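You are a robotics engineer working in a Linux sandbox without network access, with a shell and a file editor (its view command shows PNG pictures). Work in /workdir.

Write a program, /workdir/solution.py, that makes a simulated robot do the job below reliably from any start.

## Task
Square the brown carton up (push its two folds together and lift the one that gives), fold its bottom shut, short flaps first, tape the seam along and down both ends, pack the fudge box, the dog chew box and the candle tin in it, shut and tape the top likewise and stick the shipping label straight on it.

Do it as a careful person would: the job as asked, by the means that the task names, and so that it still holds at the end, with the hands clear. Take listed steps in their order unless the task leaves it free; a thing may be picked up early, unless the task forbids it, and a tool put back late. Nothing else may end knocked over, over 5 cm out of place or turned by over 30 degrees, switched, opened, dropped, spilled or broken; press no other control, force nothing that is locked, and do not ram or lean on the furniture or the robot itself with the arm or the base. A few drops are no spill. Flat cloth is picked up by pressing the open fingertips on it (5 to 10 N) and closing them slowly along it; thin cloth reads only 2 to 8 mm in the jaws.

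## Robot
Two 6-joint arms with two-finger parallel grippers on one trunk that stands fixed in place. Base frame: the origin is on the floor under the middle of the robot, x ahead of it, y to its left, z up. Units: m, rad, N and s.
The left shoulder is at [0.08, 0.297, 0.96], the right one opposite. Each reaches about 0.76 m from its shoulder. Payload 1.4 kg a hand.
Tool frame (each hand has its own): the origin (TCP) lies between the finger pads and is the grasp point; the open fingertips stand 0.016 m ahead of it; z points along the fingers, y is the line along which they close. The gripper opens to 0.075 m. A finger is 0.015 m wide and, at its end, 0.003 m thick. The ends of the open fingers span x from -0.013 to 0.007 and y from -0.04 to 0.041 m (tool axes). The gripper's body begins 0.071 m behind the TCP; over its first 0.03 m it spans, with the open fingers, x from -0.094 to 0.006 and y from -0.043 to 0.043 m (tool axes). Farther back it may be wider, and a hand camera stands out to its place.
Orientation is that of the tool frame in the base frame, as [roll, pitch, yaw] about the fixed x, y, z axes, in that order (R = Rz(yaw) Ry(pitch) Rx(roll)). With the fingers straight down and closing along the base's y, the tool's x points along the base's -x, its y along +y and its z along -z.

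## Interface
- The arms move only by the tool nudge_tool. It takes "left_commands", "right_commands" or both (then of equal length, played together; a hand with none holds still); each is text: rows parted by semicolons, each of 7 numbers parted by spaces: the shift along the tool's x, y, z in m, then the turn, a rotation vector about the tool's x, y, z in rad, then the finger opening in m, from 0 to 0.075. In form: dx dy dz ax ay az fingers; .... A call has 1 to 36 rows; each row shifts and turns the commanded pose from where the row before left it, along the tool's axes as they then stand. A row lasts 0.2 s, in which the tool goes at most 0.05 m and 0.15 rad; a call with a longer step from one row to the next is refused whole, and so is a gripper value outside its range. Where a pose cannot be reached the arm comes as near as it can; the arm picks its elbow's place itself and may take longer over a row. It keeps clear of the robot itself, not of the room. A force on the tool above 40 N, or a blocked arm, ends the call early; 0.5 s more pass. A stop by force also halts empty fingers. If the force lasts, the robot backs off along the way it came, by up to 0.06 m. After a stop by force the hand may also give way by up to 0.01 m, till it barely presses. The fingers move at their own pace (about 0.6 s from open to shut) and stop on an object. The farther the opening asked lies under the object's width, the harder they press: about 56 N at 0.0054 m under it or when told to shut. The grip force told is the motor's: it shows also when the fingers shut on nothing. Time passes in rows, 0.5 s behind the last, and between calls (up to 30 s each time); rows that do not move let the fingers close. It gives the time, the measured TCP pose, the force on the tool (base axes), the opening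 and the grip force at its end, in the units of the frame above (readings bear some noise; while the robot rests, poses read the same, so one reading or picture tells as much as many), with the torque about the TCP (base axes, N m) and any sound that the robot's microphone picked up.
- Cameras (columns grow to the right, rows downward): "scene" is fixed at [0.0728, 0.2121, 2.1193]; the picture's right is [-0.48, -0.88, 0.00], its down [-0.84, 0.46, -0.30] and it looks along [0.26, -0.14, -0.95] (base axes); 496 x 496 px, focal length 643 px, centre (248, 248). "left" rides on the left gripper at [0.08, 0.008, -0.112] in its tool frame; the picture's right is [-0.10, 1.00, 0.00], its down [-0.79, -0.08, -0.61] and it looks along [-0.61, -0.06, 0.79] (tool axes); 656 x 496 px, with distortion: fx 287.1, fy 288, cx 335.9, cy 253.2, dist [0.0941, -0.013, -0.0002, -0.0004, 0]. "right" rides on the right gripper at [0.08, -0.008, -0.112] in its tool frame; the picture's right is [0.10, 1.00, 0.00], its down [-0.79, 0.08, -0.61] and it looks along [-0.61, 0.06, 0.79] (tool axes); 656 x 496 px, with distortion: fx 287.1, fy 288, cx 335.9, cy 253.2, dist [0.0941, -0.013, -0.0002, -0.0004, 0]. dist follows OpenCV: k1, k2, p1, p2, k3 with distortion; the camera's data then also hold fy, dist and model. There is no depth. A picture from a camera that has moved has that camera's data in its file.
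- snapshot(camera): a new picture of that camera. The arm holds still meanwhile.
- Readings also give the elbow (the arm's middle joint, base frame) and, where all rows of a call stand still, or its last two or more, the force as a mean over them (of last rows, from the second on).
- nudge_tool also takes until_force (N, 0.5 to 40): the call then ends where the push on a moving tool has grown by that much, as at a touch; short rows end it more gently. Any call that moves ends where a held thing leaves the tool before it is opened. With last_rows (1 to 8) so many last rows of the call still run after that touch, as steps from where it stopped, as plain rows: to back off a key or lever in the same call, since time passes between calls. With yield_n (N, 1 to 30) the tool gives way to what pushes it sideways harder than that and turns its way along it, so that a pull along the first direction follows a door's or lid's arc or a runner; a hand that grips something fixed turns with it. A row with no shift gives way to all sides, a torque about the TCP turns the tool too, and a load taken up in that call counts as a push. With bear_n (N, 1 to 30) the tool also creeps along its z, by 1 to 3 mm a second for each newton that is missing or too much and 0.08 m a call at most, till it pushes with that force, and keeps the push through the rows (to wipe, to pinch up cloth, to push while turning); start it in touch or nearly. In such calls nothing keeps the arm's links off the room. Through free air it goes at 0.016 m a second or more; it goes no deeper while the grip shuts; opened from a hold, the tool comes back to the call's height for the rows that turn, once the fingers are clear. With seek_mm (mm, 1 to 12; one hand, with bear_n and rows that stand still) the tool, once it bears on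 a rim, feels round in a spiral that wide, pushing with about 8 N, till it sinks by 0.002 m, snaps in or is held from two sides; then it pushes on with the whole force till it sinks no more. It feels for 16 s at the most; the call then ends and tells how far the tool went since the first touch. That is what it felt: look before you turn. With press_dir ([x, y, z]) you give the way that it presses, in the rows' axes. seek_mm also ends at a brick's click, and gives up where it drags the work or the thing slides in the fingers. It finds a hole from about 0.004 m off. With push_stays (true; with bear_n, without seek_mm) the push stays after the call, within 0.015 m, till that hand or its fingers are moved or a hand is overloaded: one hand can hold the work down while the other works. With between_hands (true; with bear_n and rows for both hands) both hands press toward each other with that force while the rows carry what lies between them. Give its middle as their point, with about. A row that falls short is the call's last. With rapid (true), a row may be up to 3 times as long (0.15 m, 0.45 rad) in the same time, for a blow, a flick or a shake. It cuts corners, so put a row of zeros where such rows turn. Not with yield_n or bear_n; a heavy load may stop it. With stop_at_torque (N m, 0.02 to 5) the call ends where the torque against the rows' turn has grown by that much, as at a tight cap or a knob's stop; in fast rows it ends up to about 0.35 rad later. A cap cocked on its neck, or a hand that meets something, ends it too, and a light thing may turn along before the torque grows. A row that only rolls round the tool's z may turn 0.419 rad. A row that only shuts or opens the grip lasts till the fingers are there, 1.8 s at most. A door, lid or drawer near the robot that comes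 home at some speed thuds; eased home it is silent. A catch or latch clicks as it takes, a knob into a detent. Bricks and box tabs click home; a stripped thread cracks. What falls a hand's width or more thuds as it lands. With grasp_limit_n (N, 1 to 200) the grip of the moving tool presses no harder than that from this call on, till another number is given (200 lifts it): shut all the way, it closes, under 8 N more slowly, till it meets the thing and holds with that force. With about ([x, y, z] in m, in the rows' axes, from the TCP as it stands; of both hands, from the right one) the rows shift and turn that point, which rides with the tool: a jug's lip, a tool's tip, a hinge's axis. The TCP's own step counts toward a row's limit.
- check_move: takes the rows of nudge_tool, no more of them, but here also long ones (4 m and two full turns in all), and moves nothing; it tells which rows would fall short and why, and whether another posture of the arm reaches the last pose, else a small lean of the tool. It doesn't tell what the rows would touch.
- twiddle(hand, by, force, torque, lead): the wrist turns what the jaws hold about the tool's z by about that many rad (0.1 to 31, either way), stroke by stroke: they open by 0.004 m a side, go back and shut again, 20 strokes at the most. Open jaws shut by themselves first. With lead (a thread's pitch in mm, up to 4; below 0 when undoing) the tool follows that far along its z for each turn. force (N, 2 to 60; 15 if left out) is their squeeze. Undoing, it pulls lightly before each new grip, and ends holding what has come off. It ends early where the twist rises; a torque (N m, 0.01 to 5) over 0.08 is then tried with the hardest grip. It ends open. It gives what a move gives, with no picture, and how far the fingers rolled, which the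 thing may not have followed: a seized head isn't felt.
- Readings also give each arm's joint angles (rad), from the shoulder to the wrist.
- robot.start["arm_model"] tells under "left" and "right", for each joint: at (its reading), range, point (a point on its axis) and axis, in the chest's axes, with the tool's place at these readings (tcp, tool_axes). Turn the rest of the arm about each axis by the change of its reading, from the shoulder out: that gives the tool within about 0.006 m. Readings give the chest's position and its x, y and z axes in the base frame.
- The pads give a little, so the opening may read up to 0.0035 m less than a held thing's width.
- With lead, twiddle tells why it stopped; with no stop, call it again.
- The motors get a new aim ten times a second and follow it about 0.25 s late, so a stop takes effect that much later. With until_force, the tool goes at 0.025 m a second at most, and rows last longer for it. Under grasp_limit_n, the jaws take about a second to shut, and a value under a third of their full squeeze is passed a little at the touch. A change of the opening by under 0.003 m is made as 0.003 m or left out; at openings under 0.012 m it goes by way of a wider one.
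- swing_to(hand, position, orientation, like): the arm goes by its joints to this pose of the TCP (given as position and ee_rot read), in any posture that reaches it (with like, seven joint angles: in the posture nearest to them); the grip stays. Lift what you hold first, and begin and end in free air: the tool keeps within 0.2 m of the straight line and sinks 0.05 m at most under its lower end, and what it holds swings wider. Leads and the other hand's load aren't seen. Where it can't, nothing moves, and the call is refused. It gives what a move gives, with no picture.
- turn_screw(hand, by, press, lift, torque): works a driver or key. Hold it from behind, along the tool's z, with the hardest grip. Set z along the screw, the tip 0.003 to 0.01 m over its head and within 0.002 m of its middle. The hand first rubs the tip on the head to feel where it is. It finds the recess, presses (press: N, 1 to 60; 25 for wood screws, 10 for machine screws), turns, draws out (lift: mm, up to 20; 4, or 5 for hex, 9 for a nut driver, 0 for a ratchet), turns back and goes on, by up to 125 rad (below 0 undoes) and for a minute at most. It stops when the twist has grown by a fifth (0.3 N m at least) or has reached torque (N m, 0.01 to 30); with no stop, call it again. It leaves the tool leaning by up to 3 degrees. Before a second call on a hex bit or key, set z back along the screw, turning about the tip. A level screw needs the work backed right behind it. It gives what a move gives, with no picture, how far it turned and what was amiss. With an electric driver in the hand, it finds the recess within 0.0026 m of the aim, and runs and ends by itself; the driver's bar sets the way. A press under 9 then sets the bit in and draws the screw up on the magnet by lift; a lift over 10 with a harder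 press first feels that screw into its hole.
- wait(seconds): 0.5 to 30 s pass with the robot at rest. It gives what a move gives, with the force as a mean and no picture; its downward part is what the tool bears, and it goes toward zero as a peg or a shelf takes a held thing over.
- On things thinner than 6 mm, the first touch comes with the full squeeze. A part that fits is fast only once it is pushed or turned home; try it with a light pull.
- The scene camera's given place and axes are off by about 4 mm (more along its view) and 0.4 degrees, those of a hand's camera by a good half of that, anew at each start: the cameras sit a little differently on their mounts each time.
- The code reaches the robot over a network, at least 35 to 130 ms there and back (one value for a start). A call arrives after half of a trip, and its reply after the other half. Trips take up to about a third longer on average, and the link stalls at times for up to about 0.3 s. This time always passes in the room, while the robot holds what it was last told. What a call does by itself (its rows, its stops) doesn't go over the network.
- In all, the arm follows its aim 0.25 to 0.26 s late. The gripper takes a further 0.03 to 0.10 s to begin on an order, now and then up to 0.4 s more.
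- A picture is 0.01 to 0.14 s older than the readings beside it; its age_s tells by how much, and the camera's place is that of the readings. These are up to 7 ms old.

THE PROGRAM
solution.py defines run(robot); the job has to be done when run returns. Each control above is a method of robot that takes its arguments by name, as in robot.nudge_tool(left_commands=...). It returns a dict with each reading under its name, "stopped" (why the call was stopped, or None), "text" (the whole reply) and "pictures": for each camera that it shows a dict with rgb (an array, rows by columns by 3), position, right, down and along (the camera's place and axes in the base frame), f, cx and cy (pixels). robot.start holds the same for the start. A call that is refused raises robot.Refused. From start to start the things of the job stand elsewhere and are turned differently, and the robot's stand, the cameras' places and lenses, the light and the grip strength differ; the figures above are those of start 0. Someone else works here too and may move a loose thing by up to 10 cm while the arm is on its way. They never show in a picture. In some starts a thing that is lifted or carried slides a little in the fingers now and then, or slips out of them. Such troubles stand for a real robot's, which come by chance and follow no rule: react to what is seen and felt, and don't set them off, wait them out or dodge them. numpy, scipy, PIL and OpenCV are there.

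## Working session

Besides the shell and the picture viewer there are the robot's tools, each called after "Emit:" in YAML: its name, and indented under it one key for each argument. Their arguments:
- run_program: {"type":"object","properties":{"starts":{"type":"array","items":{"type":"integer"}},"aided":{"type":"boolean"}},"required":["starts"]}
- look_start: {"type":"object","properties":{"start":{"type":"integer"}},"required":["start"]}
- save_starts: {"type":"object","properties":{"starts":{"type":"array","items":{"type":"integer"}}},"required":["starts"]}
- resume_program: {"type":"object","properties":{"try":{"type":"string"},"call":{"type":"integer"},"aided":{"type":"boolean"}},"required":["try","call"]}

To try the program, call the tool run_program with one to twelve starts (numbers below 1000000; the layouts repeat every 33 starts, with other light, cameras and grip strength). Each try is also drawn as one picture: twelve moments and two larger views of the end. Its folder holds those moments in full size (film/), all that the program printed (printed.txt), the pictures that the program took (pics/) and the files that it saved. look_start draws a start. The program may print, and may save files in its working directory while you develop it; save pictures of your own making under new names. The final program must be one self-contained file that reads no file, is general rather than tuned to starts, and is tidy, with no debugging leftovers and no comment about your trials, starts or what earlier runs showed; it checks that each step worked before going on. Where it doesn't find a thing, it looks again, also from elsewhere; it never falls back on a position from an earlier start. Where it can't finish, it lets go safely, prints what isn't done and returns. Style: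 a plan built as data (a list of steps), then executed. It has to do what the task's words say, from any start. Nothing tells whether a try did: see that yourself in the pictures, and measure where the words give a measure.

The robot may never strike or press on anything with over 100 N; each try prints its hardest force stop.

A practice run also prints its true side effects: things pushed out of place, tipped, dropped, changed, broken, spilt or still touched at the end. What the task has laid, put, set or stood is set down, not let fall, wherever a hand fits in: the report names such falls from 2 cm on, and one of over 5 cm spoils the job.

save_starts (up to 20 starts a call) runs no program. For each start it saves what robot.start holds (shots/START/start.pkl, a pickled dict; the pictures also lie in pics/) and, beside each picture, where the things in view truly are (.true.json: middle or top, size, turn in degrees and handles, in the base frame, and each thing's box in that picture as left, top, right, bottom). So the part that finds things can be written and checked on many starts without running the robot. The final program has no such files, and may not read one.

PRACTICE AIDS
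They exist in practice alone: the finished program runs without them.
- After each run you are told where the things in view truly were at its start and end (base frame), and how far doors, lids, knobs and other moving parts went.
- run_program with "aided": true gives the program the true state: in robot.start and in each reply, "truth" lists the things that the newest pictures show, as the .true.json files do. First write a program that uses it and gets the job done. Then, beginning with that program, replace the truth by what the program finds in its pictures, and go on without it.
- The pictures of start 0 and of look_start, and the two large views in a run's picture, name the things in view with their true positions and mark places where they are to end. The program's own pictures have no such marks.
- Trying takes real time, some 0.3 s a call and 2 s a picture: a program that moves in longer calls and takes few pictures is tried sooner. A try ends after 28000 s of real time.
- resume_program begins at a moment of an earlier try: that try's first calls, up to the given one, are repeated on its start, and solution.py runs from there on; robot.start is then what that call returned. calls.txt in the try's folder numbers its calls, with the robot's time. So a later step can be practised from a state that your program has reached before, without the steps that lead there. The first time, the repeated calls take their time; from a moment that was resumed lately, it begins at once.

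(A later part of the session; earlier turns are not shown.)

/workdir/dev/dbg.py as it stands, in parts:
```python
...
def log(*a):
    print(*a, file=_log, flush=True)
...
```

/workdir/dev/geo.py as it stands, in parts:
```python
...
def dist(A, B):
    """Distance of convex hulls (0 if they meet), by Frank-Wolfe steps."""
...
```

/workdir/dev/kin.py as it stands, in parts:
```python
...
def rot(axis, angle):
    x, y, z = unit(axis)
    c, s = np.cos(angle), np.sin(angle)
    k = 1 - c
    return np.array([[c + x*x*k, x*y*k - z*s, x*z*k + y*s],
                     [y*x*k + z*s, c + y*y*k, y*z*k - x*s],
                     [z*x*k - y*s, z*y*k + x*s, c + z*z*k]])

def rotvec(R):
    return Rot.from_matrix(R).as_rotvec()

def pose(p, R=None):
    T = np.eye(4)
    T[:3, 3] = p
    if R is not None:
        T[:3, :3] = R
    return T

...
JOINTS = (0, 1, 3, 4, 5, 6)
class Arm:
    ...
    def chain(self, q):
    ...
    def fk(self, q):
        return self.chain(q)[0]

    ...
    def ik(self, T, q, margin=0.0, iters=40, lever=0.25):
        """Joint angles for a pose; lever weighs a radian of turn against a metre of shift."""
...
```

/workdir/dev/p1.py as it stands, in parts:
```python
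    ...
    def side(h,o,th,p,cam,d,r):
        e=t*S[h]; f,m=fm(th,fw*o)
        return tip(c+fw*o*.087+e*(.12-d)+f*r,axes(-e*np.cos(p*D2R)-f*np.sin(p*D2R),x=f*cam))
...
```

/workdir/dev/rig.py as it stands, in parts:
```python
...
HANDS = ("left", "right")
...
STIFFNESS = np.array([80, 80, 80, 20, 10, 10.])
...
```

View /workdir/v/a.png

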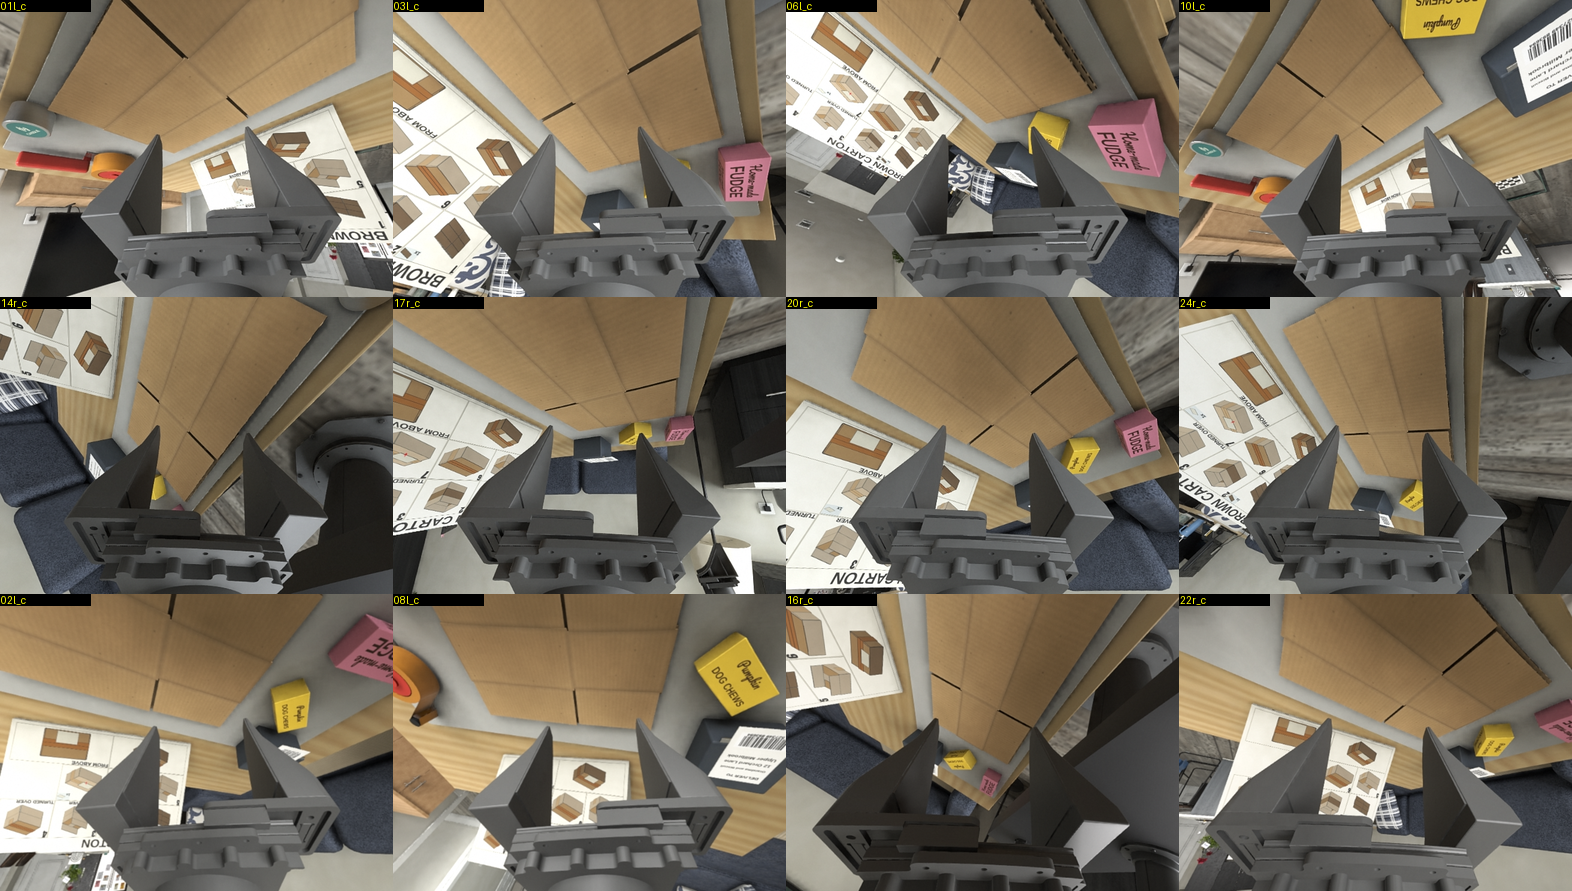

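```bash
cd /workdir/dev; cat > t20.py <<'E'
import pickle,cv2,numpy as np,glob,sys
from t15lib import proj
d=pickle.load(open('/workdir/runs/080_start0/03l_c.pkl','rb')); p=d['pic']
T={t['name']:t for t in d['truth']}
c=np.array(T['brown carton']['centre']); a=np.radians(T['brown carton']['yaw']); R=np.array([[np.cos(a),-np.sin(a),0],[np.sin(a),np.cos(a),0],[0,0,1]])
out=[]
for f in ('01l','03l','14r','27s'):
    p=pickle.load(open('/workdir/runs/080_start0/%s_c.pkl'%f,'rb'))['pic']
    gx,gy=np.meshgrid(np.arange(-.16,.33,.0006),np.arange(.2,-.2,-.0006))
    P=np.stack([gx,gy,gx*0+.012],-1)@R.T+c
    m=proj(p,P); im=cv2.remap(p['rgb'][...,::-1],m[...,0],m[...,1],cv2.INTER_CUBIC)
    for x in (-.12,.05,.29): cv2.line(im,(int((x+.16)/.0006),0),(int((x+.16)/.0006),999),(255,0,0))
    for y in (-.136,-.051,.051,.136): cv2.line(im,(0,int((.2-y)/.0006)),(999,int((.2-y)/.0006)),(255,0,0))
    out.append(im)
cv2.imwrite('/workdir/v/a.png',np.vstack([np.hstack(out[:2]),np.hstack(out[2:])]))
E
cat > t15lib.py <<'E'
import numpy as np
def proj(p,P):
    Q=(P-np.array(p['position']))@np.array([p['right'],p['down'],p['along']]).T
    x=Q[...,0]/Q[...,2]; y=Q[...,1]/Q[...,2]; k=p.get('dist',[0]*5); r=x*x+y*y; s=1+k[0]*r+k[1]*r*r
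    return np.stack([p['f']*x*s+p['cx'],p.get('fy',p['f'])*y*s+p['cy']],-1).astype(np.float32)
E
python3 t20.py; python3 -c "
import pickle
s=pickle.load(open('/workdir/shots/0/start.pkl','rb'))
print(s.keys()); print(s['arm_model'])"
```

```text
dict_keys(['stopped', 'text', 'clock', 'left_position', 'left_ee_rot', 'left_contact_force', 'left_moment', 'left_width', 'left_gripper_force', 'left_joint angles', 'left_elbow', 'right_position', 'right_ee_rot', 'right_contact_force', 'right_moment', 'right_width', 'right_gripper_force', 'right_joint angles', 'right_elbow', 'chest position', 'chest axes', 'pictures', 'arm_model'])
{'left': {'at': [0.15359, 0.2522, 0.0, 1.59209, 1.29521, 1.57115, 0.15341], 'range': [[-2.58309, 3.01942], [-1.53589, 2.05949], [0.0, 0.0], [0.03491, 3.05433], [-1.53589, 1.53589], [0.03491, 3.10669], [-2.05949, 2.05949]], 'point': [[0.06, 0.3, -0.0409], [0.0798, 0.2969, 0.0], [0.0798, 0.2969, 0.0], [0.1449, 0.2868, 0.2556], [0.394, 0.2483, 0.2472], [0.4332, 0.2422, 0.1733], [0.3942, 0.2483, 0.1379]], 'axis': [[0.0, 0.0, -1.0], [0.153, 0.9882, 0.0], [0.0, 0.0, 0.0], [0.153, 0.9882, 0.0], [0.153, 0.9882, 0.0], [0.9882, -0.153, 0.0019], [-0.002, -0.0001, 1.0]], 'slides': [False, False, False, False, False, False, False], 'tcp': [0.3505, 0.2483, 0.0068], 'tool_axes': [[-1.0, 0.0001, -0.002], [0.0001, 1.0, 0.0001], [0.002, 0.0001, -1.0]]}, 'right': {'at': [0.70633, 0.1665, 0.0, 1.51006, 1.45665, 1.56312, 0.70197], 'range': [[-2.58309, 3.01942], [-1.53589, 2.05949], [0.0, 0.0], [0.03491, 3.05433], [-1.53589, 1.53589], [0.03491, 3.10669], [-2.05949, 2.05949]], 'point': [[0.06, -0.3, -0.0409], [0.0752, -0.287, 0.0], [0.0752, -0.287, 0.0], [0.1085, -0.2586, 0.2603], [0.2987, -0.0963, 0.2941], [0.3292, -0.0703, 0.2205], [0.2992, -0.0956, 0.1849]], 'axis': [[0.0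, 0.0, 1.0], [-0.6491, 0.7607, 0.0], [0.0, 0.0, 0.0], [-0.6491, 0.7607, 0.0], [-0.6491, 0.7607, 0.0], [-0.7607, -0.6491, -0.0084], [0.0014, 0.0113, -0.9999]], 'slides': [False, False, False, False, False, False, False], 'tcp': [0.2554, -0.0943, 0.0538], 'tool_axes': [[-1.0, -0.0045, -0.0015], [-0.0045, 0.9999, 0.0113], [0.0014, 0.0113, -0.9999]]}}Traceback (most recent call last):
  File "/workdir/dev/t20.py", line 5, in <module>
    c=np.array(T['brown carton']['centre']); a=np.radians(T['brown carton']['yaw']); R=np.array([[np.cos(a),-np.sin(a),0],[np.sin(a),np.cos(a),0],[0,0,1]])
               ~^^^^^^^^^^^^^^^^
KeyError: 'brown carton'
```

View /workdir/v/a.png

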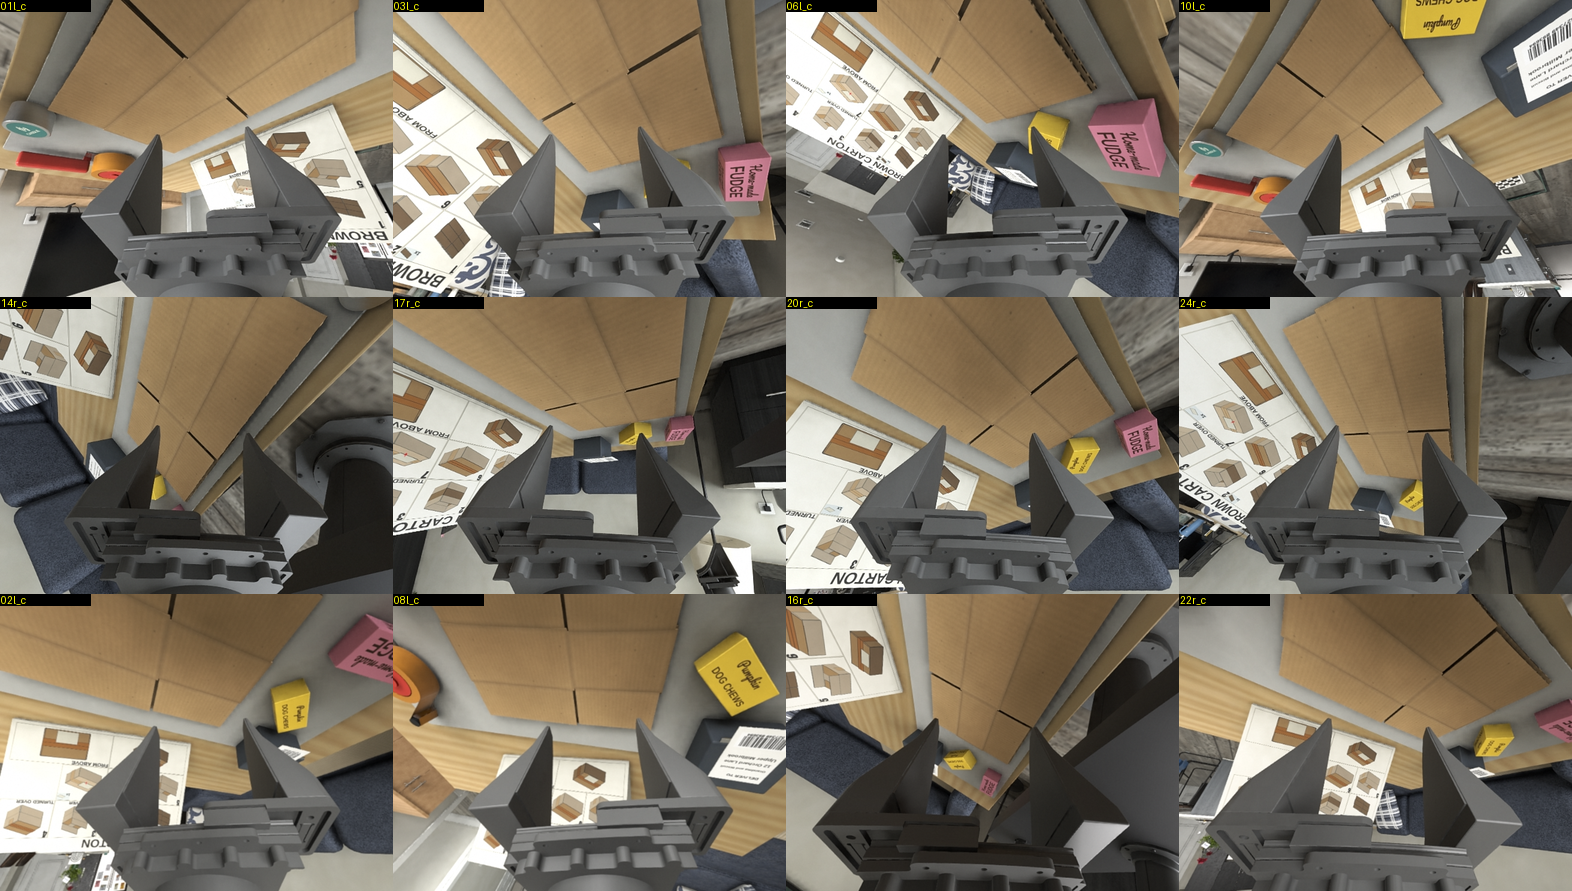

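```bash
cd /workdir/dev; sed -i 's/03l_c.pkl/01l_c.pkl/' t20.py; rm -f ../v/a.png; python3 t20.py
```

```text
(no output)
```

View /workdir/v/a.png

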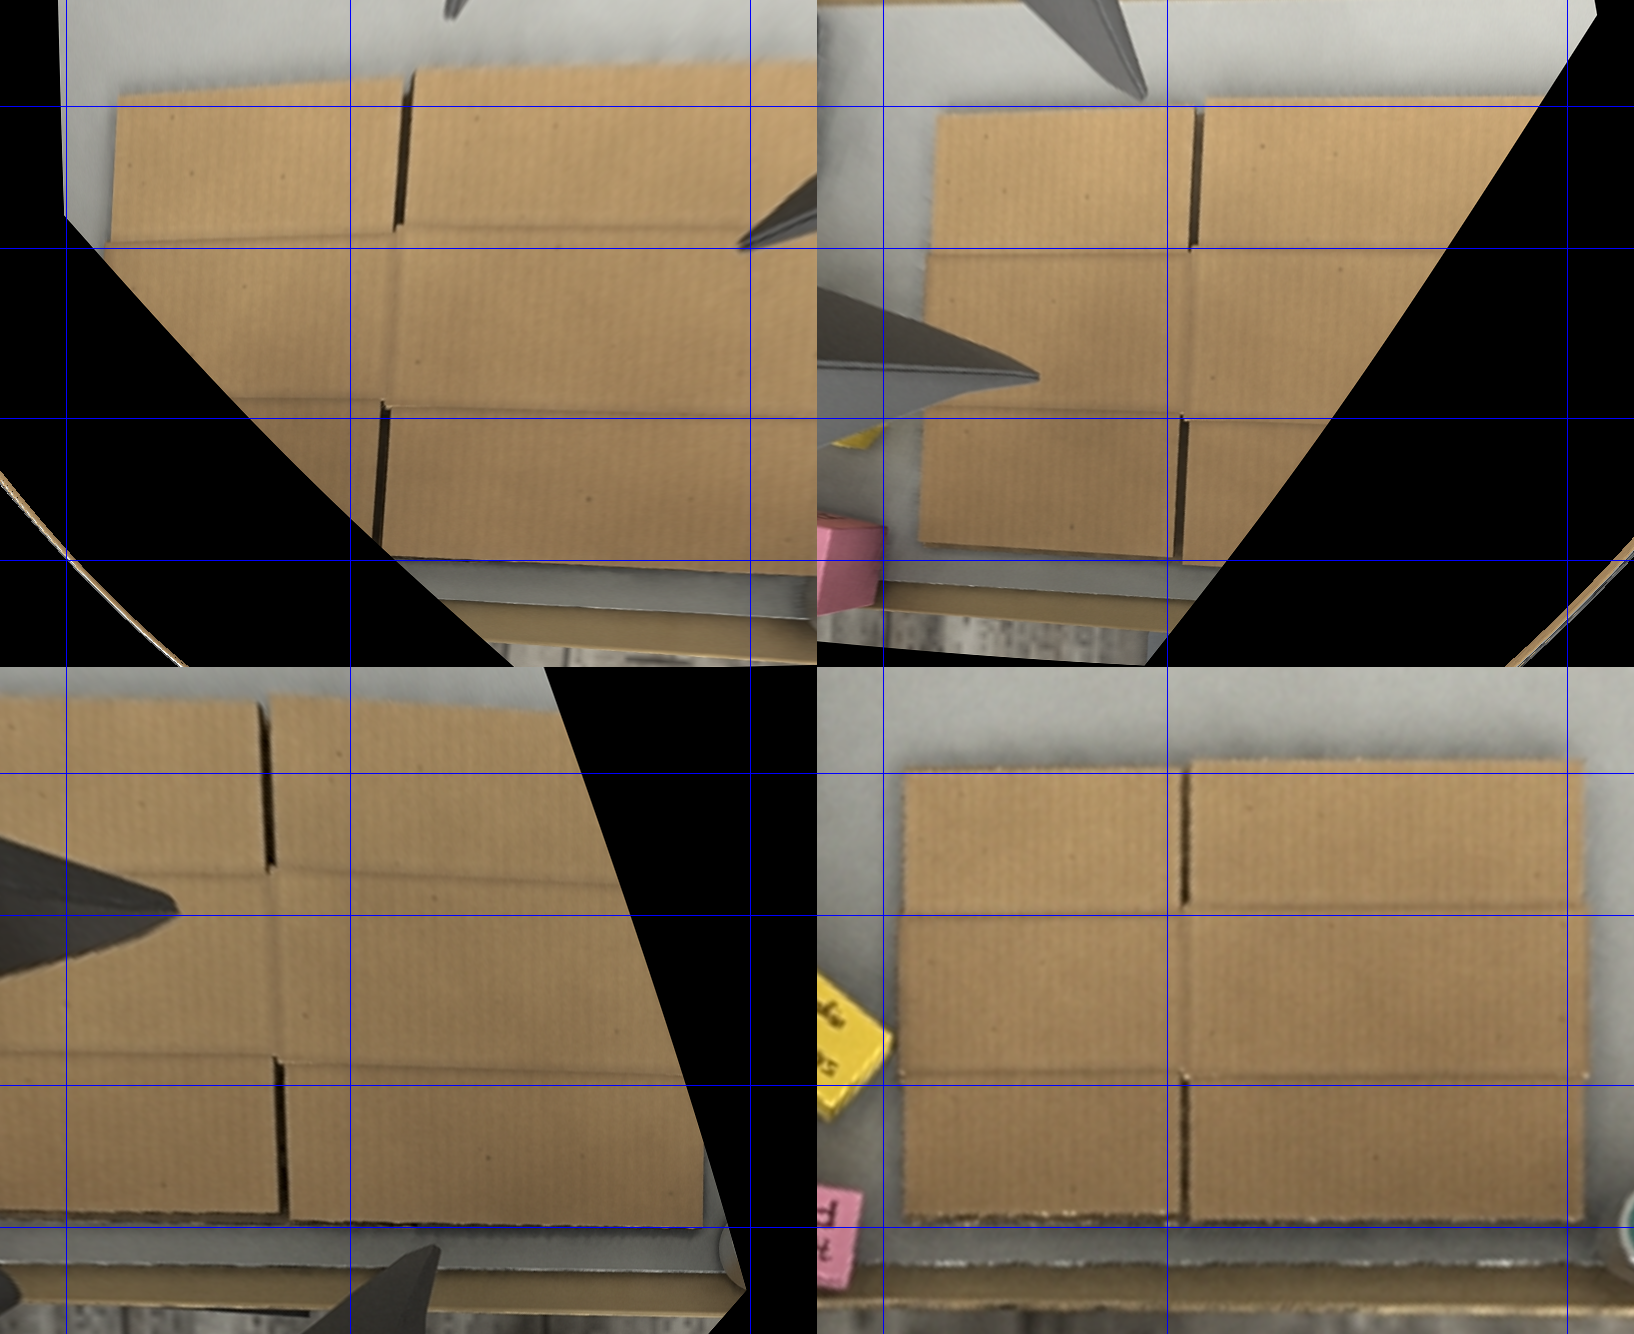

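```bash
cd /workdir/dev; cat > t21.py <<'E'
import pickle,numpy as np
from rig import *
np.set_printoptions(precision=3,suppress=True,linewidth=170)
for s in range(0,36,4):
    st=pickle.load(open('/workdir/shots/%d/start.pkl'%s,'rb'))
    p=st['pictures']['left']; T=pose(st['left_position'],Rot.from_euler('xyz',st['left_ee_rot']).as_matrix())
    q=st['pictures']['scene']
    print(s,T[:3,:3].T@(p['position']-T[:3,3]),T[:3,:3].T@p['along'],p['f'],p['cx'],p['cy'],p['dist'][:2],p['rgb'].shape,'|',q['position'],q['f'],q['rgb'].shape,q.get('dist'),st['chest position'])
E
python3 t21.py
```

```text
0 [ 0.08   0.008 -0.112] [-0.611 -0.06   0.789] 287.1 335.9 253.2 [ 0.094 -0.013] (496, 656, 3) | [0.073 0.212 2.119] 642.6 (496, 496, 3) None [0.0, -0.0, 0.9598]
4 [ 0.079  0.008 -0.112] [-0.609 -0.058  0.791] 287.1 335.9 253.2 [ 0.094 -0.013] (496, 656, 3) | [ 0.243 -0.163  1.857] 429.4 (496, 496, 3) None [-0.0001, 0.0002, 0.9601]
8 [ 0.08   0.008 -0.112] [-0.61  -0.058  0.791] 287.1 335.9 253.2 [ 0.094 -0.013] (496, 656, 3) | [-0.186 -1.142  1.992] 681.4 (496, 496, 3) None [-0.0002, 0.0001, 0.96]
12 [ 0.079  0.008 -0.112] [-0.609 -0.06   0.791] 287.1 335.9 253.2 [ 0.094 -0.013] (496, 656, 3) | [ 0.359 -0.3    1.882] 419.6 (496, 496, 3) None [0.0, -0.0001, 0.9601]
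16 [ 0.079  0.008 -0.112] [-0.61 -0.06  0.79] 287.1 335.9 253.2 [ 0.094 -0.013] (496, 656, 3) | [ 0.014 -0.102  1.763] 466.2 (496, 496, 3) None [-0.0001, 0.0, 0.96]
20 [ 0.079  0.009 -0.112] [-0.609 -0.061  0.791] 287.1 335.9 253.2 [ 0.094 -0.013] (496, 656, 3) | [0.078 0.297 1.847] 475.3 (496, 496, 3) None [-0.0, -0.0001, 0.96]
24 [ 0.08   0.007 -0.112] [-0.611 -0.059  0.79 ] 287.1 335.9 253.2 [ 0.094 -0.013] (496, 656, 3) | [ 0.209 -0.185  1.794] 459.2 (496, 496, 3) None [0.0, -0.0, 0.9599]
28 [ 0.08   0.007 -0.112] [-0.609 -0.059  0.791] 287.1 335.9 253.2 [ 0.094 -0.013] (496, 656, 3) | [ 0.483 -0.676  1.587] 415.5 (496, 496, 3) None [-0.0001, 0.0, 0.96]
32 [ 0.079  0.008 -0.113] [-0.608 -0.058  0.792] 287.1 335.9 253.2 [ 0.094 -0.013] (496, 656, 3) | [ 0.294 -0.156  1.845] 380.3 (496, 496, 3) None [0.0, -0.0001, 0.96]
```

View /workdir/runs/080_start0/03l_c.png

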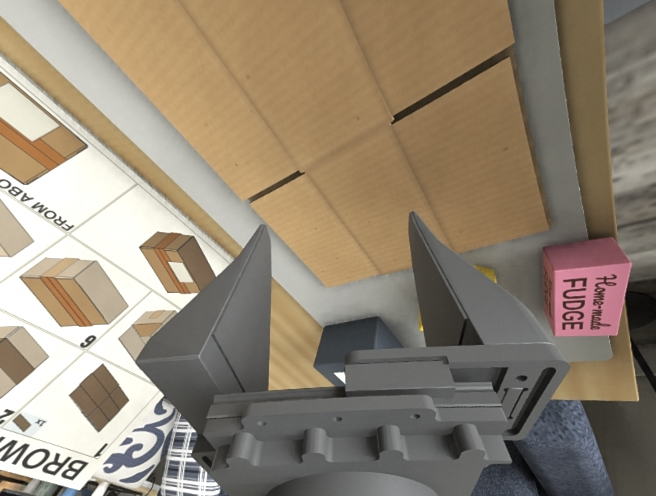

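```bash
cd /workdir/dev; cat > vis0.py <<'E'
from rig import *
import cv2
UP=np.array([0,0,1.])
def twist(d): return pose(d[:3], Rot.from_rotvec(d[3:]).as_matrix())
class View:
    def __init__(self, picture, place=None):
        p = picture
        R = Rot.from_matrix(np.column_stack([p["right"], p["down"], p["along"]])).as_matrix()
        self.given = pose(p["position"], R)
        self.place = self.given if place is None else place
        self.focal = np.array([p["f"], p.get("fy", p["f"])])
        self.centre = np.array([p["cx"], p["cy"]]) - .5
        self.dist = np.array(p.get("dist", np.zeros(5)))
        self.rgb = p["rgb"]
        r, g, b = np.log(cv2.GaussianBlur(p["rgb"].astype(np.float32), (0, 0), 0.7) + 10).transpose(2, 0, 1)
        self.img = np.dstack([(r + g + b) / 3, r - g, g - b])
        self.free = np.ones(r.shape, np.float32)
    def project(self, P, place=None):
        T = self.place if place is None else place
        Q = (P - T[:3, 3]) @ T[:3, :3]
        z = Q[..., 2:]
        xy = Q[..., :2] / np.maximum(z, 1e-3)
        r2 = np.minimum((xy ** 2).sum(-1, keepdims=True), 3)
        return xy * (1 + self.dist[0] * r2 + self.dist[1] * r2 ** 2) * self.focal + self.centre
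    def read(self, uv, img=None):
        img = self.img if img is None else img
        flat = np.clip(uv.reshape(-1, 2), -9, 9999).astype(np.float32)
        n = len(flat); flat = np.vstack([flat, np.zeros((-n % 1024, 2), np.float32)]).reshape(-1, 1024, 2)
        out = cv2.remap(img, flat, None, cv2.INTER_LINEAR)
        return out.reshape(-1, *img.shape[2:])[:n].reshape(*uv.shape[:-1], *img.shape[2:])
    def hide(self, P, grow=0):
        hull = cv2.convexHull(np.clip(self.project(P, self.given), -3000, 3000).astype(np.int32))
        cv2.fillConvexPoly(self.free, hull, 0)
        if grow: cv2.polylines(self.free, [hull], True, 0, 2 * grow)
def own_hand(view, T, width):
    for s in (1, -1):
        F = np.array([[.002, 0, .017], [-.004,.003,.017], [.006, 0, -.01], [.004,.012,-.02], [-.012,.012,-.02], [.016, 0, -.062], [.016, .036, -.056],[-.02, .036, -.056], [-.02, 0, -.062],[.016,.034,-.075],[.016,0,-.075]])
        F = (F + [0, width / 2, 0]) * [1, s, 1]
        view.hide(F @ T[:3, :3].T + T[:3, 3], 5)
    cv2.fillConvexPoly(view.free,np.array([[130,345],[570,335],[570,499],[130,499]]),0)
E
cat > t22.py <<'E'
from vis0 import *
import pickle
out=[]
for f in ('080_start0/03l_c','080_start0/20r_c'):
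    d=pickle.load(open('/workdir/runs/%s.pkl'%f,'rb')); h='left' if 'l_' in f else 'right'; r=d['last']
    v=View(d['pic']); T=pose(r[h+'_position'],Rot.from_euler('xyz',r[h+'_ee_rot']).as_matrix()); own_hand(v,T,r[h+'_width'])
    im=v.rgb[...,::-1].copy(); im[v.free<.5,2]+=60; out.append(im)
cv2.imwrite('/workdir/v/a.png',np.hstack(out))
E
rm -f ../v/a.png; python3 t22.py
```

```text
(no output)
```

View /workdir/v/a.png

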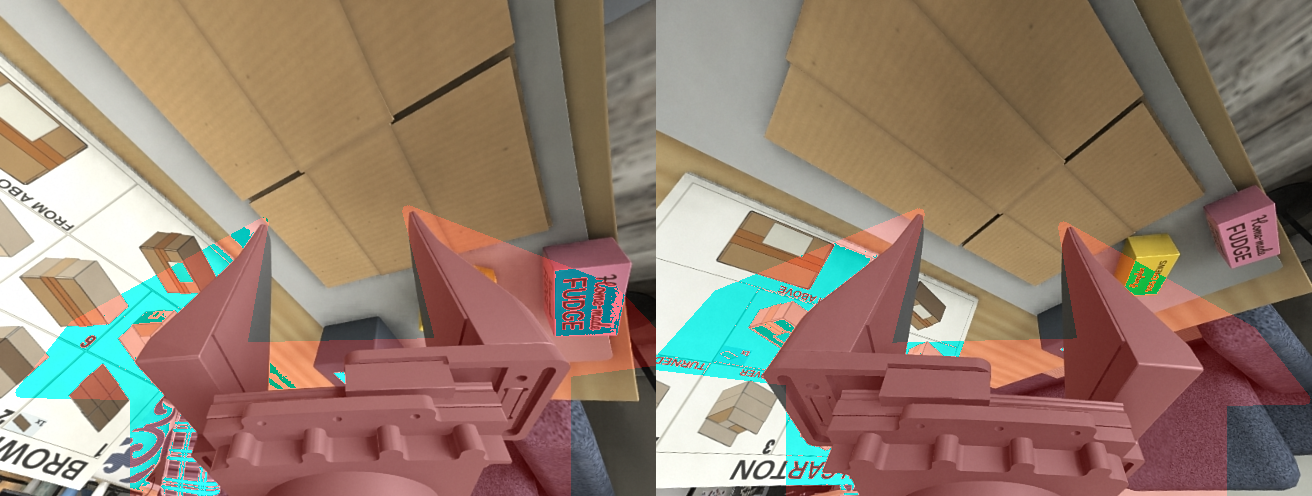

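```bash
cd /workdir/dev; python3 - <<'E'
s=open('vis0.py').read()
a=s.index('        F = np.array'); b=s.index('        F = (F')
s=s[:a]+'        F = np.array([[.002, 0, .017], [-.004, .002, .017], [.002, .016, -.058], [-.06, 0, -.06], [-.06, .016, -.07]])\n'+s[b:]
s+='''
def sampled(segments, pitch):
    """segments: (a, b, signature); the thing lies to the left of a->b seen from its face's outer side."""
    P, Tn, sig = [], [], []
    for a, b, s in segments:
        a, b = np.array(a, float), np.array(b, float); L = np.linalg.norm(b - a); n = max(1, int(L / pitch))
        k = (np.arange(n)[:, None] + .5) / n
        P.append(a + k * (b - a)); Tn.append(np.tile((b - a) / L, (n, 1))); sig.append(np.tile(s, (n, 1)))
    return np.vstack(P), np.vstack(Tn), np.vstack(sig).astype(float)
def search(view, uv, normal, sig, reach):
    k = np.arange(-reach - 2, reach + 2.1, .5)
    line = uv[:, None] + normal[:, None] * k[:, None]
    prof = (view.read(line) * sig[:, None]).sum(-1)
    free = view.read(line, view.free) > .99
    step = (prof[:, :-6] - prof[:, 6:]); ok = free[:, :-6] & free[:, 6:]
    k = k[3:-3]
    peak = ok[:, 1:-1] & ok[:, :-2] & ok[:, 2:] & (step[:, 1:-1] >= step[:, :-2]) & (step[:, 1:-1] > step[:, 2:]) & (step[:, 1:-1] > .3)
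    score = np.where(peak, np.minimum(step[:, 1:-1], 1) * np.exp(-.5 * (k[1:-1] / reach / .7) ** 2), 0)
    i = score.argmax(1); r = np.arange(len(i))
    a, b, c = step[r, i], step[r, i + 1], step[r, i + 2]
    d = k[i + 1] + .25 * (c - a) / np.maximum(2 * b - a - c, 1e-6)
    return d, np.where(score[r, i] > 0, np.minimum(b, 1), 0), free[:, len(k) // 2 + 3]
'''
open('vis0.py','w').write(s)
E
cat > t23.py <<'E'
from vis0 import *
import pickle,glob,sys
np.set_printoptions(precision=1,suppress=True,linewidth=170)
B=.748
def flat():
    z=lambda u:.008+.006*min(1,u/.17); seg=[]; BR=[0,3,3]; DK=[1.5,0,0]
    def add(a,b,s,m): 
        a,b=[(p[0],p[1]*m,z(p[0])) for p in (a,b)]
        seg.append((a,b,s) if m>0 else (b,a,s))
    for m in (1,-1):
        add((.165,.132),(.005,.132),BR,m); add((.405,.136),(.175,.136),BR,m)
        add((.002,.13),(.002,.052),BR,m); add((.408,.052),(.408,.134),BR,m)
        add((.167,.054),(.167,.125),DK,m); add((.173,.125),(.173,.054),DK,m)
    add((0,.045),(0,-.045),BR,1); add((.411,-.045),(.411,.045),BR,1)
    return seg
def board():
    c=[(.46,.185,0),(-.46,.185,0),(-.46,-.185,0),(.46,-.185,0)]
    return [(c[i],c[(i+1)%4],[0,-3,-3]) for i in range(4)]
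def world(seg,T): return [(T[:3,:3]@a+T[:3,3],T[:3,:3]@b+T[:3,3],s) for a,b,s in seg]
def locate(v,P,Tn,sig,C):
    gx,gy=np.meshgrid(np.linspace(-.02,.43,19),np.linspace(-.155,.155,15)); G=np.stack([gx,gy,gx*0+.012],-1).reshape(-1,3)
    sgn=np.where((G[:,0]>0)&(G[:,0]<.41)&(abs(G[:,1])<.136),1,-1.5); G=G@C[:3,:3].T+C[:3,3]
    brown=np.clip((v.img[...,1]+v.img[...,2]-.3)*6,-1,1)*v.free
    best=max(((v.read(v.project(G,v.given@twist(np.radians([0,0,0,a,b,c]))),brown)@sgn,a,b,c) for a in range(-9,10) for b in range(-9,10) for c in range(-8,9,2)))
    x=np.radians([0,0,0,*best[1:]]); prior=np.diag(1/np.array([.02,.02,.02,.1,.1,.1])**2)
    for reach in (24,24,16,12,8,6,4,4,3,3):
        T=v.given@twist(x); uv=v.project(P,T); t=v.project(P+Tn*1e-3,T)-uv; t/=np.linalg.norm(t,axis=1)[:,None]+1e-9; n=np.c_[-t[:,1],t[:,0]]
        d,w,seen=search(v,uv,n,sig,reach)
        J=np.stack([((v.project(P,v.given@twist(x+e))-uv)*n).sum(1)/1e-5 for e in np.eye(6)*1e-5],1)
        dx=np.zeros(6)
        for _ in range(5):
            r=d-J@dx; W=w/(1+(r/(reach*.3))**2)**2
            H=J.T@(J*W[:,None]); dx=np.linalg.solve(H+prior,J.T@(W*d)-prior@x)
        x=x+dx
    return x,H,np.sqrt((W*r*r).sum()/W.sum()),(w>0).sum(),seen.sum(),uv,w
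if __name__=='__main__':
  for s in (0,3,7,11):
    fs=sorted(glob.glob('/workdir/runs/080_start%d/*_c.pkl'%s)); D=[pickle.load(open(f,'rb')) for f in fs]; TR={}
    for d in D: TR.update({t['name']:t for t in d['truth']})
    t=TR['brown carton']; R=rot(UP,np.radians(t['yaw'])); C=pose(np.r_[t['centre'][:2],B]-R[:,0]*.12,R)
    t=TR['grey packing board']; Bd=pose(np.r_[t['centre'][:2],B],rot(UP,np.radians(t['yaw'])))
    P,Tn,sig=sampled(world(flat(),C),.006); out=[]; ims=[]
    for f,d in zip(fs,D):
        h={'l':'left','r':'right','s':'scene'}[f[-7]]; r=d['last']; v=View(d['pic'])
        if h!='scene': T=pose(r[h+'_position'],Rot.from_euler('xyz',r[h+'_ee_rot']).as_matrix()); own_hand(v,T,r[h+'_width'])
        x,H,rms,n,seen,uv,w=locate(v,P,Tn,sig,C)
        out.append(dict(h=h,x=x,H=H,given=v.given,rms=rms,n=n,seen=seen,last=r))
        if s==0: print(f[-9:-6],x[:3]*1000,np.degrees(x[3:]),'%.2f'%rms,n,seen,np.sqrt(np.diag(np.linalg.inv(H+1e-9*np.eye(6))))[:3]*1000)
        im=v.rgb[...,::-1].copy()
        for p,k in zip(uv,w): cv2.circle(im,tuple(int(a) for a in np.clip(p,-9,999)),1,(0,255,0) if k else (0,0,255),-1)
        if h!='scene': ims.append(cv2.resize(im[:360],None,fx=.5,fy=.5,interpolation=cv2.INTER_AREA))
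    pickle.dump(out,open('/tmp/cal%d.pkl'%s,'wb'))
    if s==0: cv2.imwrite('/workdir/v/a.png',np.vstack([np.hstack(ims[i:i+5]) for i in range(0,25,5)]))
E
rm -f ../v/a.png; time python3 t23.py
```

```text
01l [ 0.   2.4 -2.2] [ 3.7  3.  -0.5] 0.32 191 192 [0.9 0.8 0.2]
02l [-5.8 -4.7 -0.8] [-1.1  3.6  0.9] 0.23 119 121 [2.1 2.  1.8]
03l [-15.6  -6.9  11.3] [-2.8  4.3  0.4] 0.31 154 158 [1.3 0.9 0.4]
04l [-4.7 -1.8  3.2] [0.8 4.3 0.3] 0.26 152 154 [0.6 0.7 0.5]
05l [-3.5 -4.9  1.4] [-0.5  3.3  1.6] 0.21 153 156 [0.4 1.3 1.2]
06l [-9.  -3.6 16.3] [-1.3  3.   1.5] 0.28 132 135 [0.9 0.9 0.4]
07l [-7.  -3.4 -1.6] [ 0.8  4.5 -0.1] 0.21 149 149 [0.8 2.  1.8]
08l [-6.5 -4.3 -1.8] [0.7 4.2 0.8] 0.24 159 164 [0.8 1.5 1. ]
09l [ 7.5 -1.8  0.1] [1.8 1.5 1.4] 0.25 183 193 [1.3 0.7 0.8]
10l [2.4 1.8 2.2] [ 3.4  1.9 -1.1] 0.33 212 214 [0.9 1.4 0.4]
11l [ 1.   2.1 -4.1] [ 4.1  2.7 -1.6] 0.32 191 200 [1.3 0.9 0.3]
12l [-3.7 -7.5  5. ] [-1.7  3.   1.6] 0.24 174 190 [0.7 1.  1.2]
13l [-2.3 -3.3  2. ] [ 3.4  1.6 -2.9] 0.30 235 243 [0.9 0.9 0.4]
14r [ -4.1 -27.4  -2.2] [-0.6  4.2  1.1] 0.26 161 191 [0.9 0.7 0.3]
15r [3.1 4.3 7.1] [ 3.6 -3.6 -2.1] 0.22 146 146 [2.1 0.9 0.8]
16r [ -5.4 -25.1  -3.5] [0.1 4.1 1.7] 0.31 172 177 [1.5 0.9 1. ]
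17r [-6.1 -7.7 -4.8] [1.4 1.2 5.1] 0.20 187 190 [1.1 0.5 0.7]
18r [ -3.  -18.8  -2.1] [-0.5  2.7  4.1] 0.25 184 188 [1.4 1.  1. ]
19r [  0.5 -26.7   2.3] [-2.4  3.2  2.5] 0.25 215 215 [1.  0.8 0.5]
20r [-14.1   0.5  -4.5] [4.2 1.9 2.6] 0.26 166 194 [1.1 0.9 0.3]
21r [-18.9   1.    3.1] [ 4.6  1.1 -1.1] 0.27 172 199 [0.8 0.8 0.3]
22r [-9.8 -3.3 -3.7] [3.2 1.6 3.7] 0.21 174 203 [0.8 0.7 0.2]
23r [-9.  -0.3 -5.3] [3.7 0.3 2.6] 0.46 182 186 [0.8 1.1 0.5]
24r [-15. -14.  -4.] [2.4 3.3 2.4] 0.28 172 193 [1.2 1.  0.5]
25r [16.8  8.   3.3] [ 3.9 -5.   0.8] 0.25 135 137 [3.2 0.9 0.7]
26r [ -5.7 -19.3  -5.7] [0.9 3.1 3.5] 0.25 146 152 [1.3 0.7 0.8]
27s [-57.2 -11.9  18.5] [-0.8  2.  -0.2] 0.30 249 251 [ 9.5 13.1  3.4]
real	0m19.692s
user	0m19.636s
sys	0m0.198s
```

View /workdir/v/a.png

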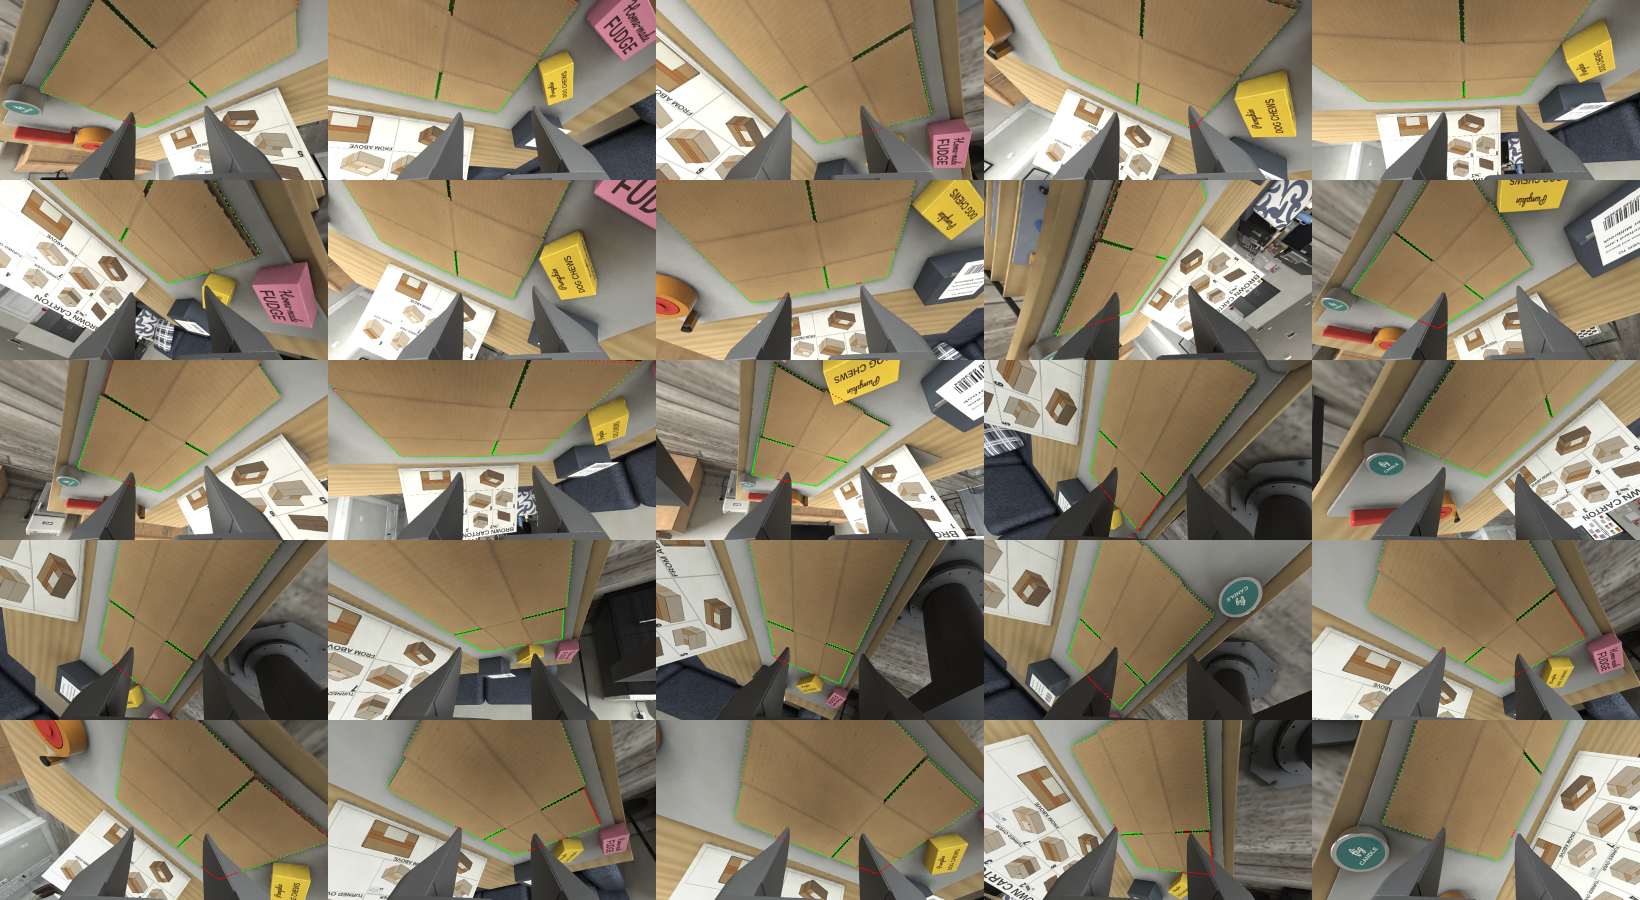

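```bash
cd /workdir/dev; cat > t24.py <<'E'
from vis0 import *
import pickle
from scipy.optimize import least_squares
np.set_printoptions(precision=1,suppress=True,linewidth=170)
st=pickle.load(open('/workdir/shots/0/start.pkl','rb')); ARM={h:Arm(st,h) for h in HANDS}
def logT(T): return np.r_[T[:3,3],rotvec(T[:3,:3])]
def grav(a,q):
    T,pts,dirs=a.chain(q)
    masses=[(1.5,(pts[1]+pts[2])/2,1),(1.0,(pts[2]+pts[3])/2,2),(.45,(pts[3]+pts[4])/2,3),(.35,pts[5],4),(.8,T[:3,3]-T[:3,2]*.1-T[:3,0]*.03,5)]
    return np.array([sum(np.cross(p-pts[j],[0,0,-9.81*m])@dirs[j] for m,p,k in masses if k>=j) for j in range(6)])
def load(s):
    D=[d for d in pickle.load(open('/tmp/cal%d.pkl'%s,'rb')) if d['h']!='scene']
    for d in D:
        h=d['h']; r=d['last']; d['q']=np.array(r[h+'_joint angles'])[list(JOINTS)]; d['T']=pose(r[h+'_position'],Rot.from_euler('xyz',r[h+'_ee_rot']).as_matrix())
        d['q']=ARM[h].ik(d['T'],d['q'])[0]
        d['M']=np.linalg.inv(ARM[h].fk(d['q']))@d['given']; d['true']=d['given']@twist(d['x']); d['g']=grav(ARM[h],d['q'])
        cov=np.linalg.inv(d['H']+1e-6*np.eye(6))*2+np.diag([.0005]*3+[.001]*3)**2; d['L']=np.linalg.cholesky(np.linalg.inv(cov)).T
    return D
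def feats(d,kind):
    q=d['q']; F=[np.eye(6)]
    if 'g' in kind: F.append(np.diag(d['g']/STIFFNESS)[:,1:]*.3)
    if 'b' in kind: F.append(np.diag(np.tanh(d['g']/.1))[:,3:]*.3)
    if 's' in kind: F.append(np.diag(q-[0,.5,1.6,.5,1.57,0])*.3)
    if 'h' in kind: F+=[np.diag(np.sin(q))*.3,np.diag(np.cos(q))*.3]
    return np.hstack(F)
def fit(D,kind,show=0):
    for d in D: d['F']=feats(d,kind)
    n=D[0]['F'].shape[1]; m=n+12
    sig=np.r_[[.04]*n,[.002]*3,[.004]*3,[.01 if 'B' in kind else 1e-5]*6]; sig=np.r_[sig,sig,.001,.001,.008]
    def errs(x):
        out=[]
        for d in D:
            p=x[:m] if d['h']=='left' else x[m:2*m]
            W=pose([.45,-.05,.75])@twist(np.r_[x[-3:-1],0,0,0,x[-1]])@pose([-.45,.05,-.75]); Bs=pose([.06,0,.9])@twist(p[n+6:])@pose([-.06,0,-.9])
            out.append(logT(np.linalg.inv(W@d['true'])@Bs@ARM[d['h']].fk(d['q']+d['F']@p[:n])@d['M']@twist(p[n:n+6])))
        return out
    res=least_squares(lambda x:np.r_[np.concatenate([d['L']@e for d,e in zip(D,errs(x))]),x/sig],np.zeros(len(sig)),x_scale=sig,max_nfev=8)
    x=res.x; E=np.array(errs(x)); P=np.array([e[:3]+np.cross(e[3:],[0,-.04,.135]) for e in E])
    print(kind,'cost %.0f'%(2*res.cost),'tcp rms %.1f max %.1f'%(np.sqrt((P**2).sum(1).mean())*1000,np.linalg.norm(P,axis=1).max()*1000),'rot %.2f'%np.degrees(np.sqrt((E[:,3:]**2).sum(1).mean())))
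    if show:
        for p in (x[:m],x[m:2*m]): print('   ',np.degrees(p[:n]),p[n:n+3]*1000,np.degrees(p[n+3:n+6]))
    return x,E
if __name__=='__main__':
  for s in (0,3,7,11):
    D=load(s); print('start',s)
    for kind in ('o','og','ogb','ogs','ogB'): fit(D,kind,kind in('o','og'))
E
time python3 t24.py
```

```text
start 0
o cost 872 tcp rms 4.3 max 7.7 rot 0.62
    [ 0.6  0.5 -0.3  3.   2.2  2.1] [-1.5 -1.3 -3.3] [ 0.2 -0.  -0. ]
    [-1.   0.6 -0.3  4.5 -1.5  0.8] [-0.3 -4.5 -2.2] [-0.1 -0.2 -0.1]
og cost 869 tcp rms 4.3 max 7.7 rot 0.62
    [ 0.6  0.5 -0.4  3.   2.2  2.1  1.1  0.4  1.9 -2.5  0.2] [-1.5 -1.3 -3.3] [ 0.2 -0.  -0. ]
    [-1.   0.6 -0.4  4.5 -1.5  0.8 -0.7 -0.2  1.5  0.6  0.2] [-0.3 -4.6 -2.2] [-0.1 -0.2 -0.1]
ogb cost 850 tcp rms 4.3 max 7.7 rot 0.62
ogs cost 765 tcp rms 4.1 max 7.5 rot 0.59
ogB cost 497 tcp rms 4.3 max 8.7 rot 0.60
start 3
o cost 511 tcp rms 4.0 max 8.2 rot 0.63
    [ 0.8  0.  -0.  -3.6 -0.1 -1.1] [-1.3  1.1 -3.8] [-0.1  0.3  0.3]
    [-0.7 -1.2  1.1 -1.1  0.1 -5.1] [ 1.4  1.  11. ] [ 0.3 -0.2 -0.3]
og cost 490 tcp rms 4.0 max 8.2 rot 0.63
    [ 0.8 -0.4  0.3 -3.7 -0.1 -1.1  6.8 -0.6 -2.3 -0.2  0. ] [-1.3  1.3 -4. ] [-0.1  0.3  0.3]
    [-0.5 -1.4  1.3 -1.2  0.1 -5.   4.2 -0.1 -1.  -1.9  0.2] [ 1.5  1.3 10.9] [ 0.3 -0.2 -0.3]
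ogb cost 481 tcp rms 4.0 max 8.2 rot 0.63
ogs cost 422 tcp rms 4.0 max 8.3 rot 0.65
ogB cost 386 tcp rms 3.7 max 7.4 rot 0.58
start 7
o cost 751 tcp rms 5.3 max 10.2 rot 0.71
    [ 0.1  0.2 -0.2  1.1  0.2 -1.9] [-3.5 -0.7 -2.5] [ 0.  -0.2 -0. ]
    [-1.  -0.4  0.4  1.8 -2.4 -2.5] [-0.5  0.8  4.6] [ 0.3 -0.2 -0.2]
og cost 724 tcp rms 5.2 max 9.8 rot 0.71
    [ 0.1 -0.  -0.1  1.   0.2 -1.9  5.   0.7  3.  -3.2  0.1] [-3.6 -0.5 -2.7] [ 0.  -0.2 -0. ]
    [-1.1 -0.8  0.7  1.7 -2.4 -2.6  7.3  0.   1.2 -0.7  0.2] [-0.6  1.1  4.5] [ 0.3 -0.2 -0.2]
ogb cost 688 tcp rms 5.2 max 9.5 rot 0.74
ogs cost 571 tcp rms 4.9 max 9.6 rot 0.67
ogB cost 597 tcp rms 5.0 max 8.5 rot 0.69
start 11
o cost 431 tcp rms 3.8 max 7.4 rot 0.60
    [ 0.8  0.5 -0.4  0.3  2.3  1.1] [-1.8 -0.2  4.3] [-0.1  0.   0.1]
    [-0.7 -0.2 -0.3  0.8 -0.7 -2. ] [1.9 1.2 0.5] [ 0.1  0.1 -0.1]
og cost 425 tcp rms 3.8 max 7.4 rot 0.59
    [ 0.9  0.4 -0.3  0.3  2.3  1.2  2.2 -0.1 -0.1 -1.7 -0.1] [-1.8 -0.2  4.3] [-0.2  0.   0.1]
    [-0.7 -0.3 -0.2  0.7 -0.7 -2.   3.2 -0.3  0.6 -0.8  0.3] [1.9 1.5 0.2] [ 0.1  0.1 -0. ]
ogb cost 412 tcp rms 3.8 max 7.4 rot 0.59
ogs cost 365 tcp rms 3.8 max 7.8 rot 0.59
ogB cost 379 tcp rms 3.8 max 8.3 rot 0.62
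real	0m32.096s
user	0m41.990s
sys	0m0.052s
```

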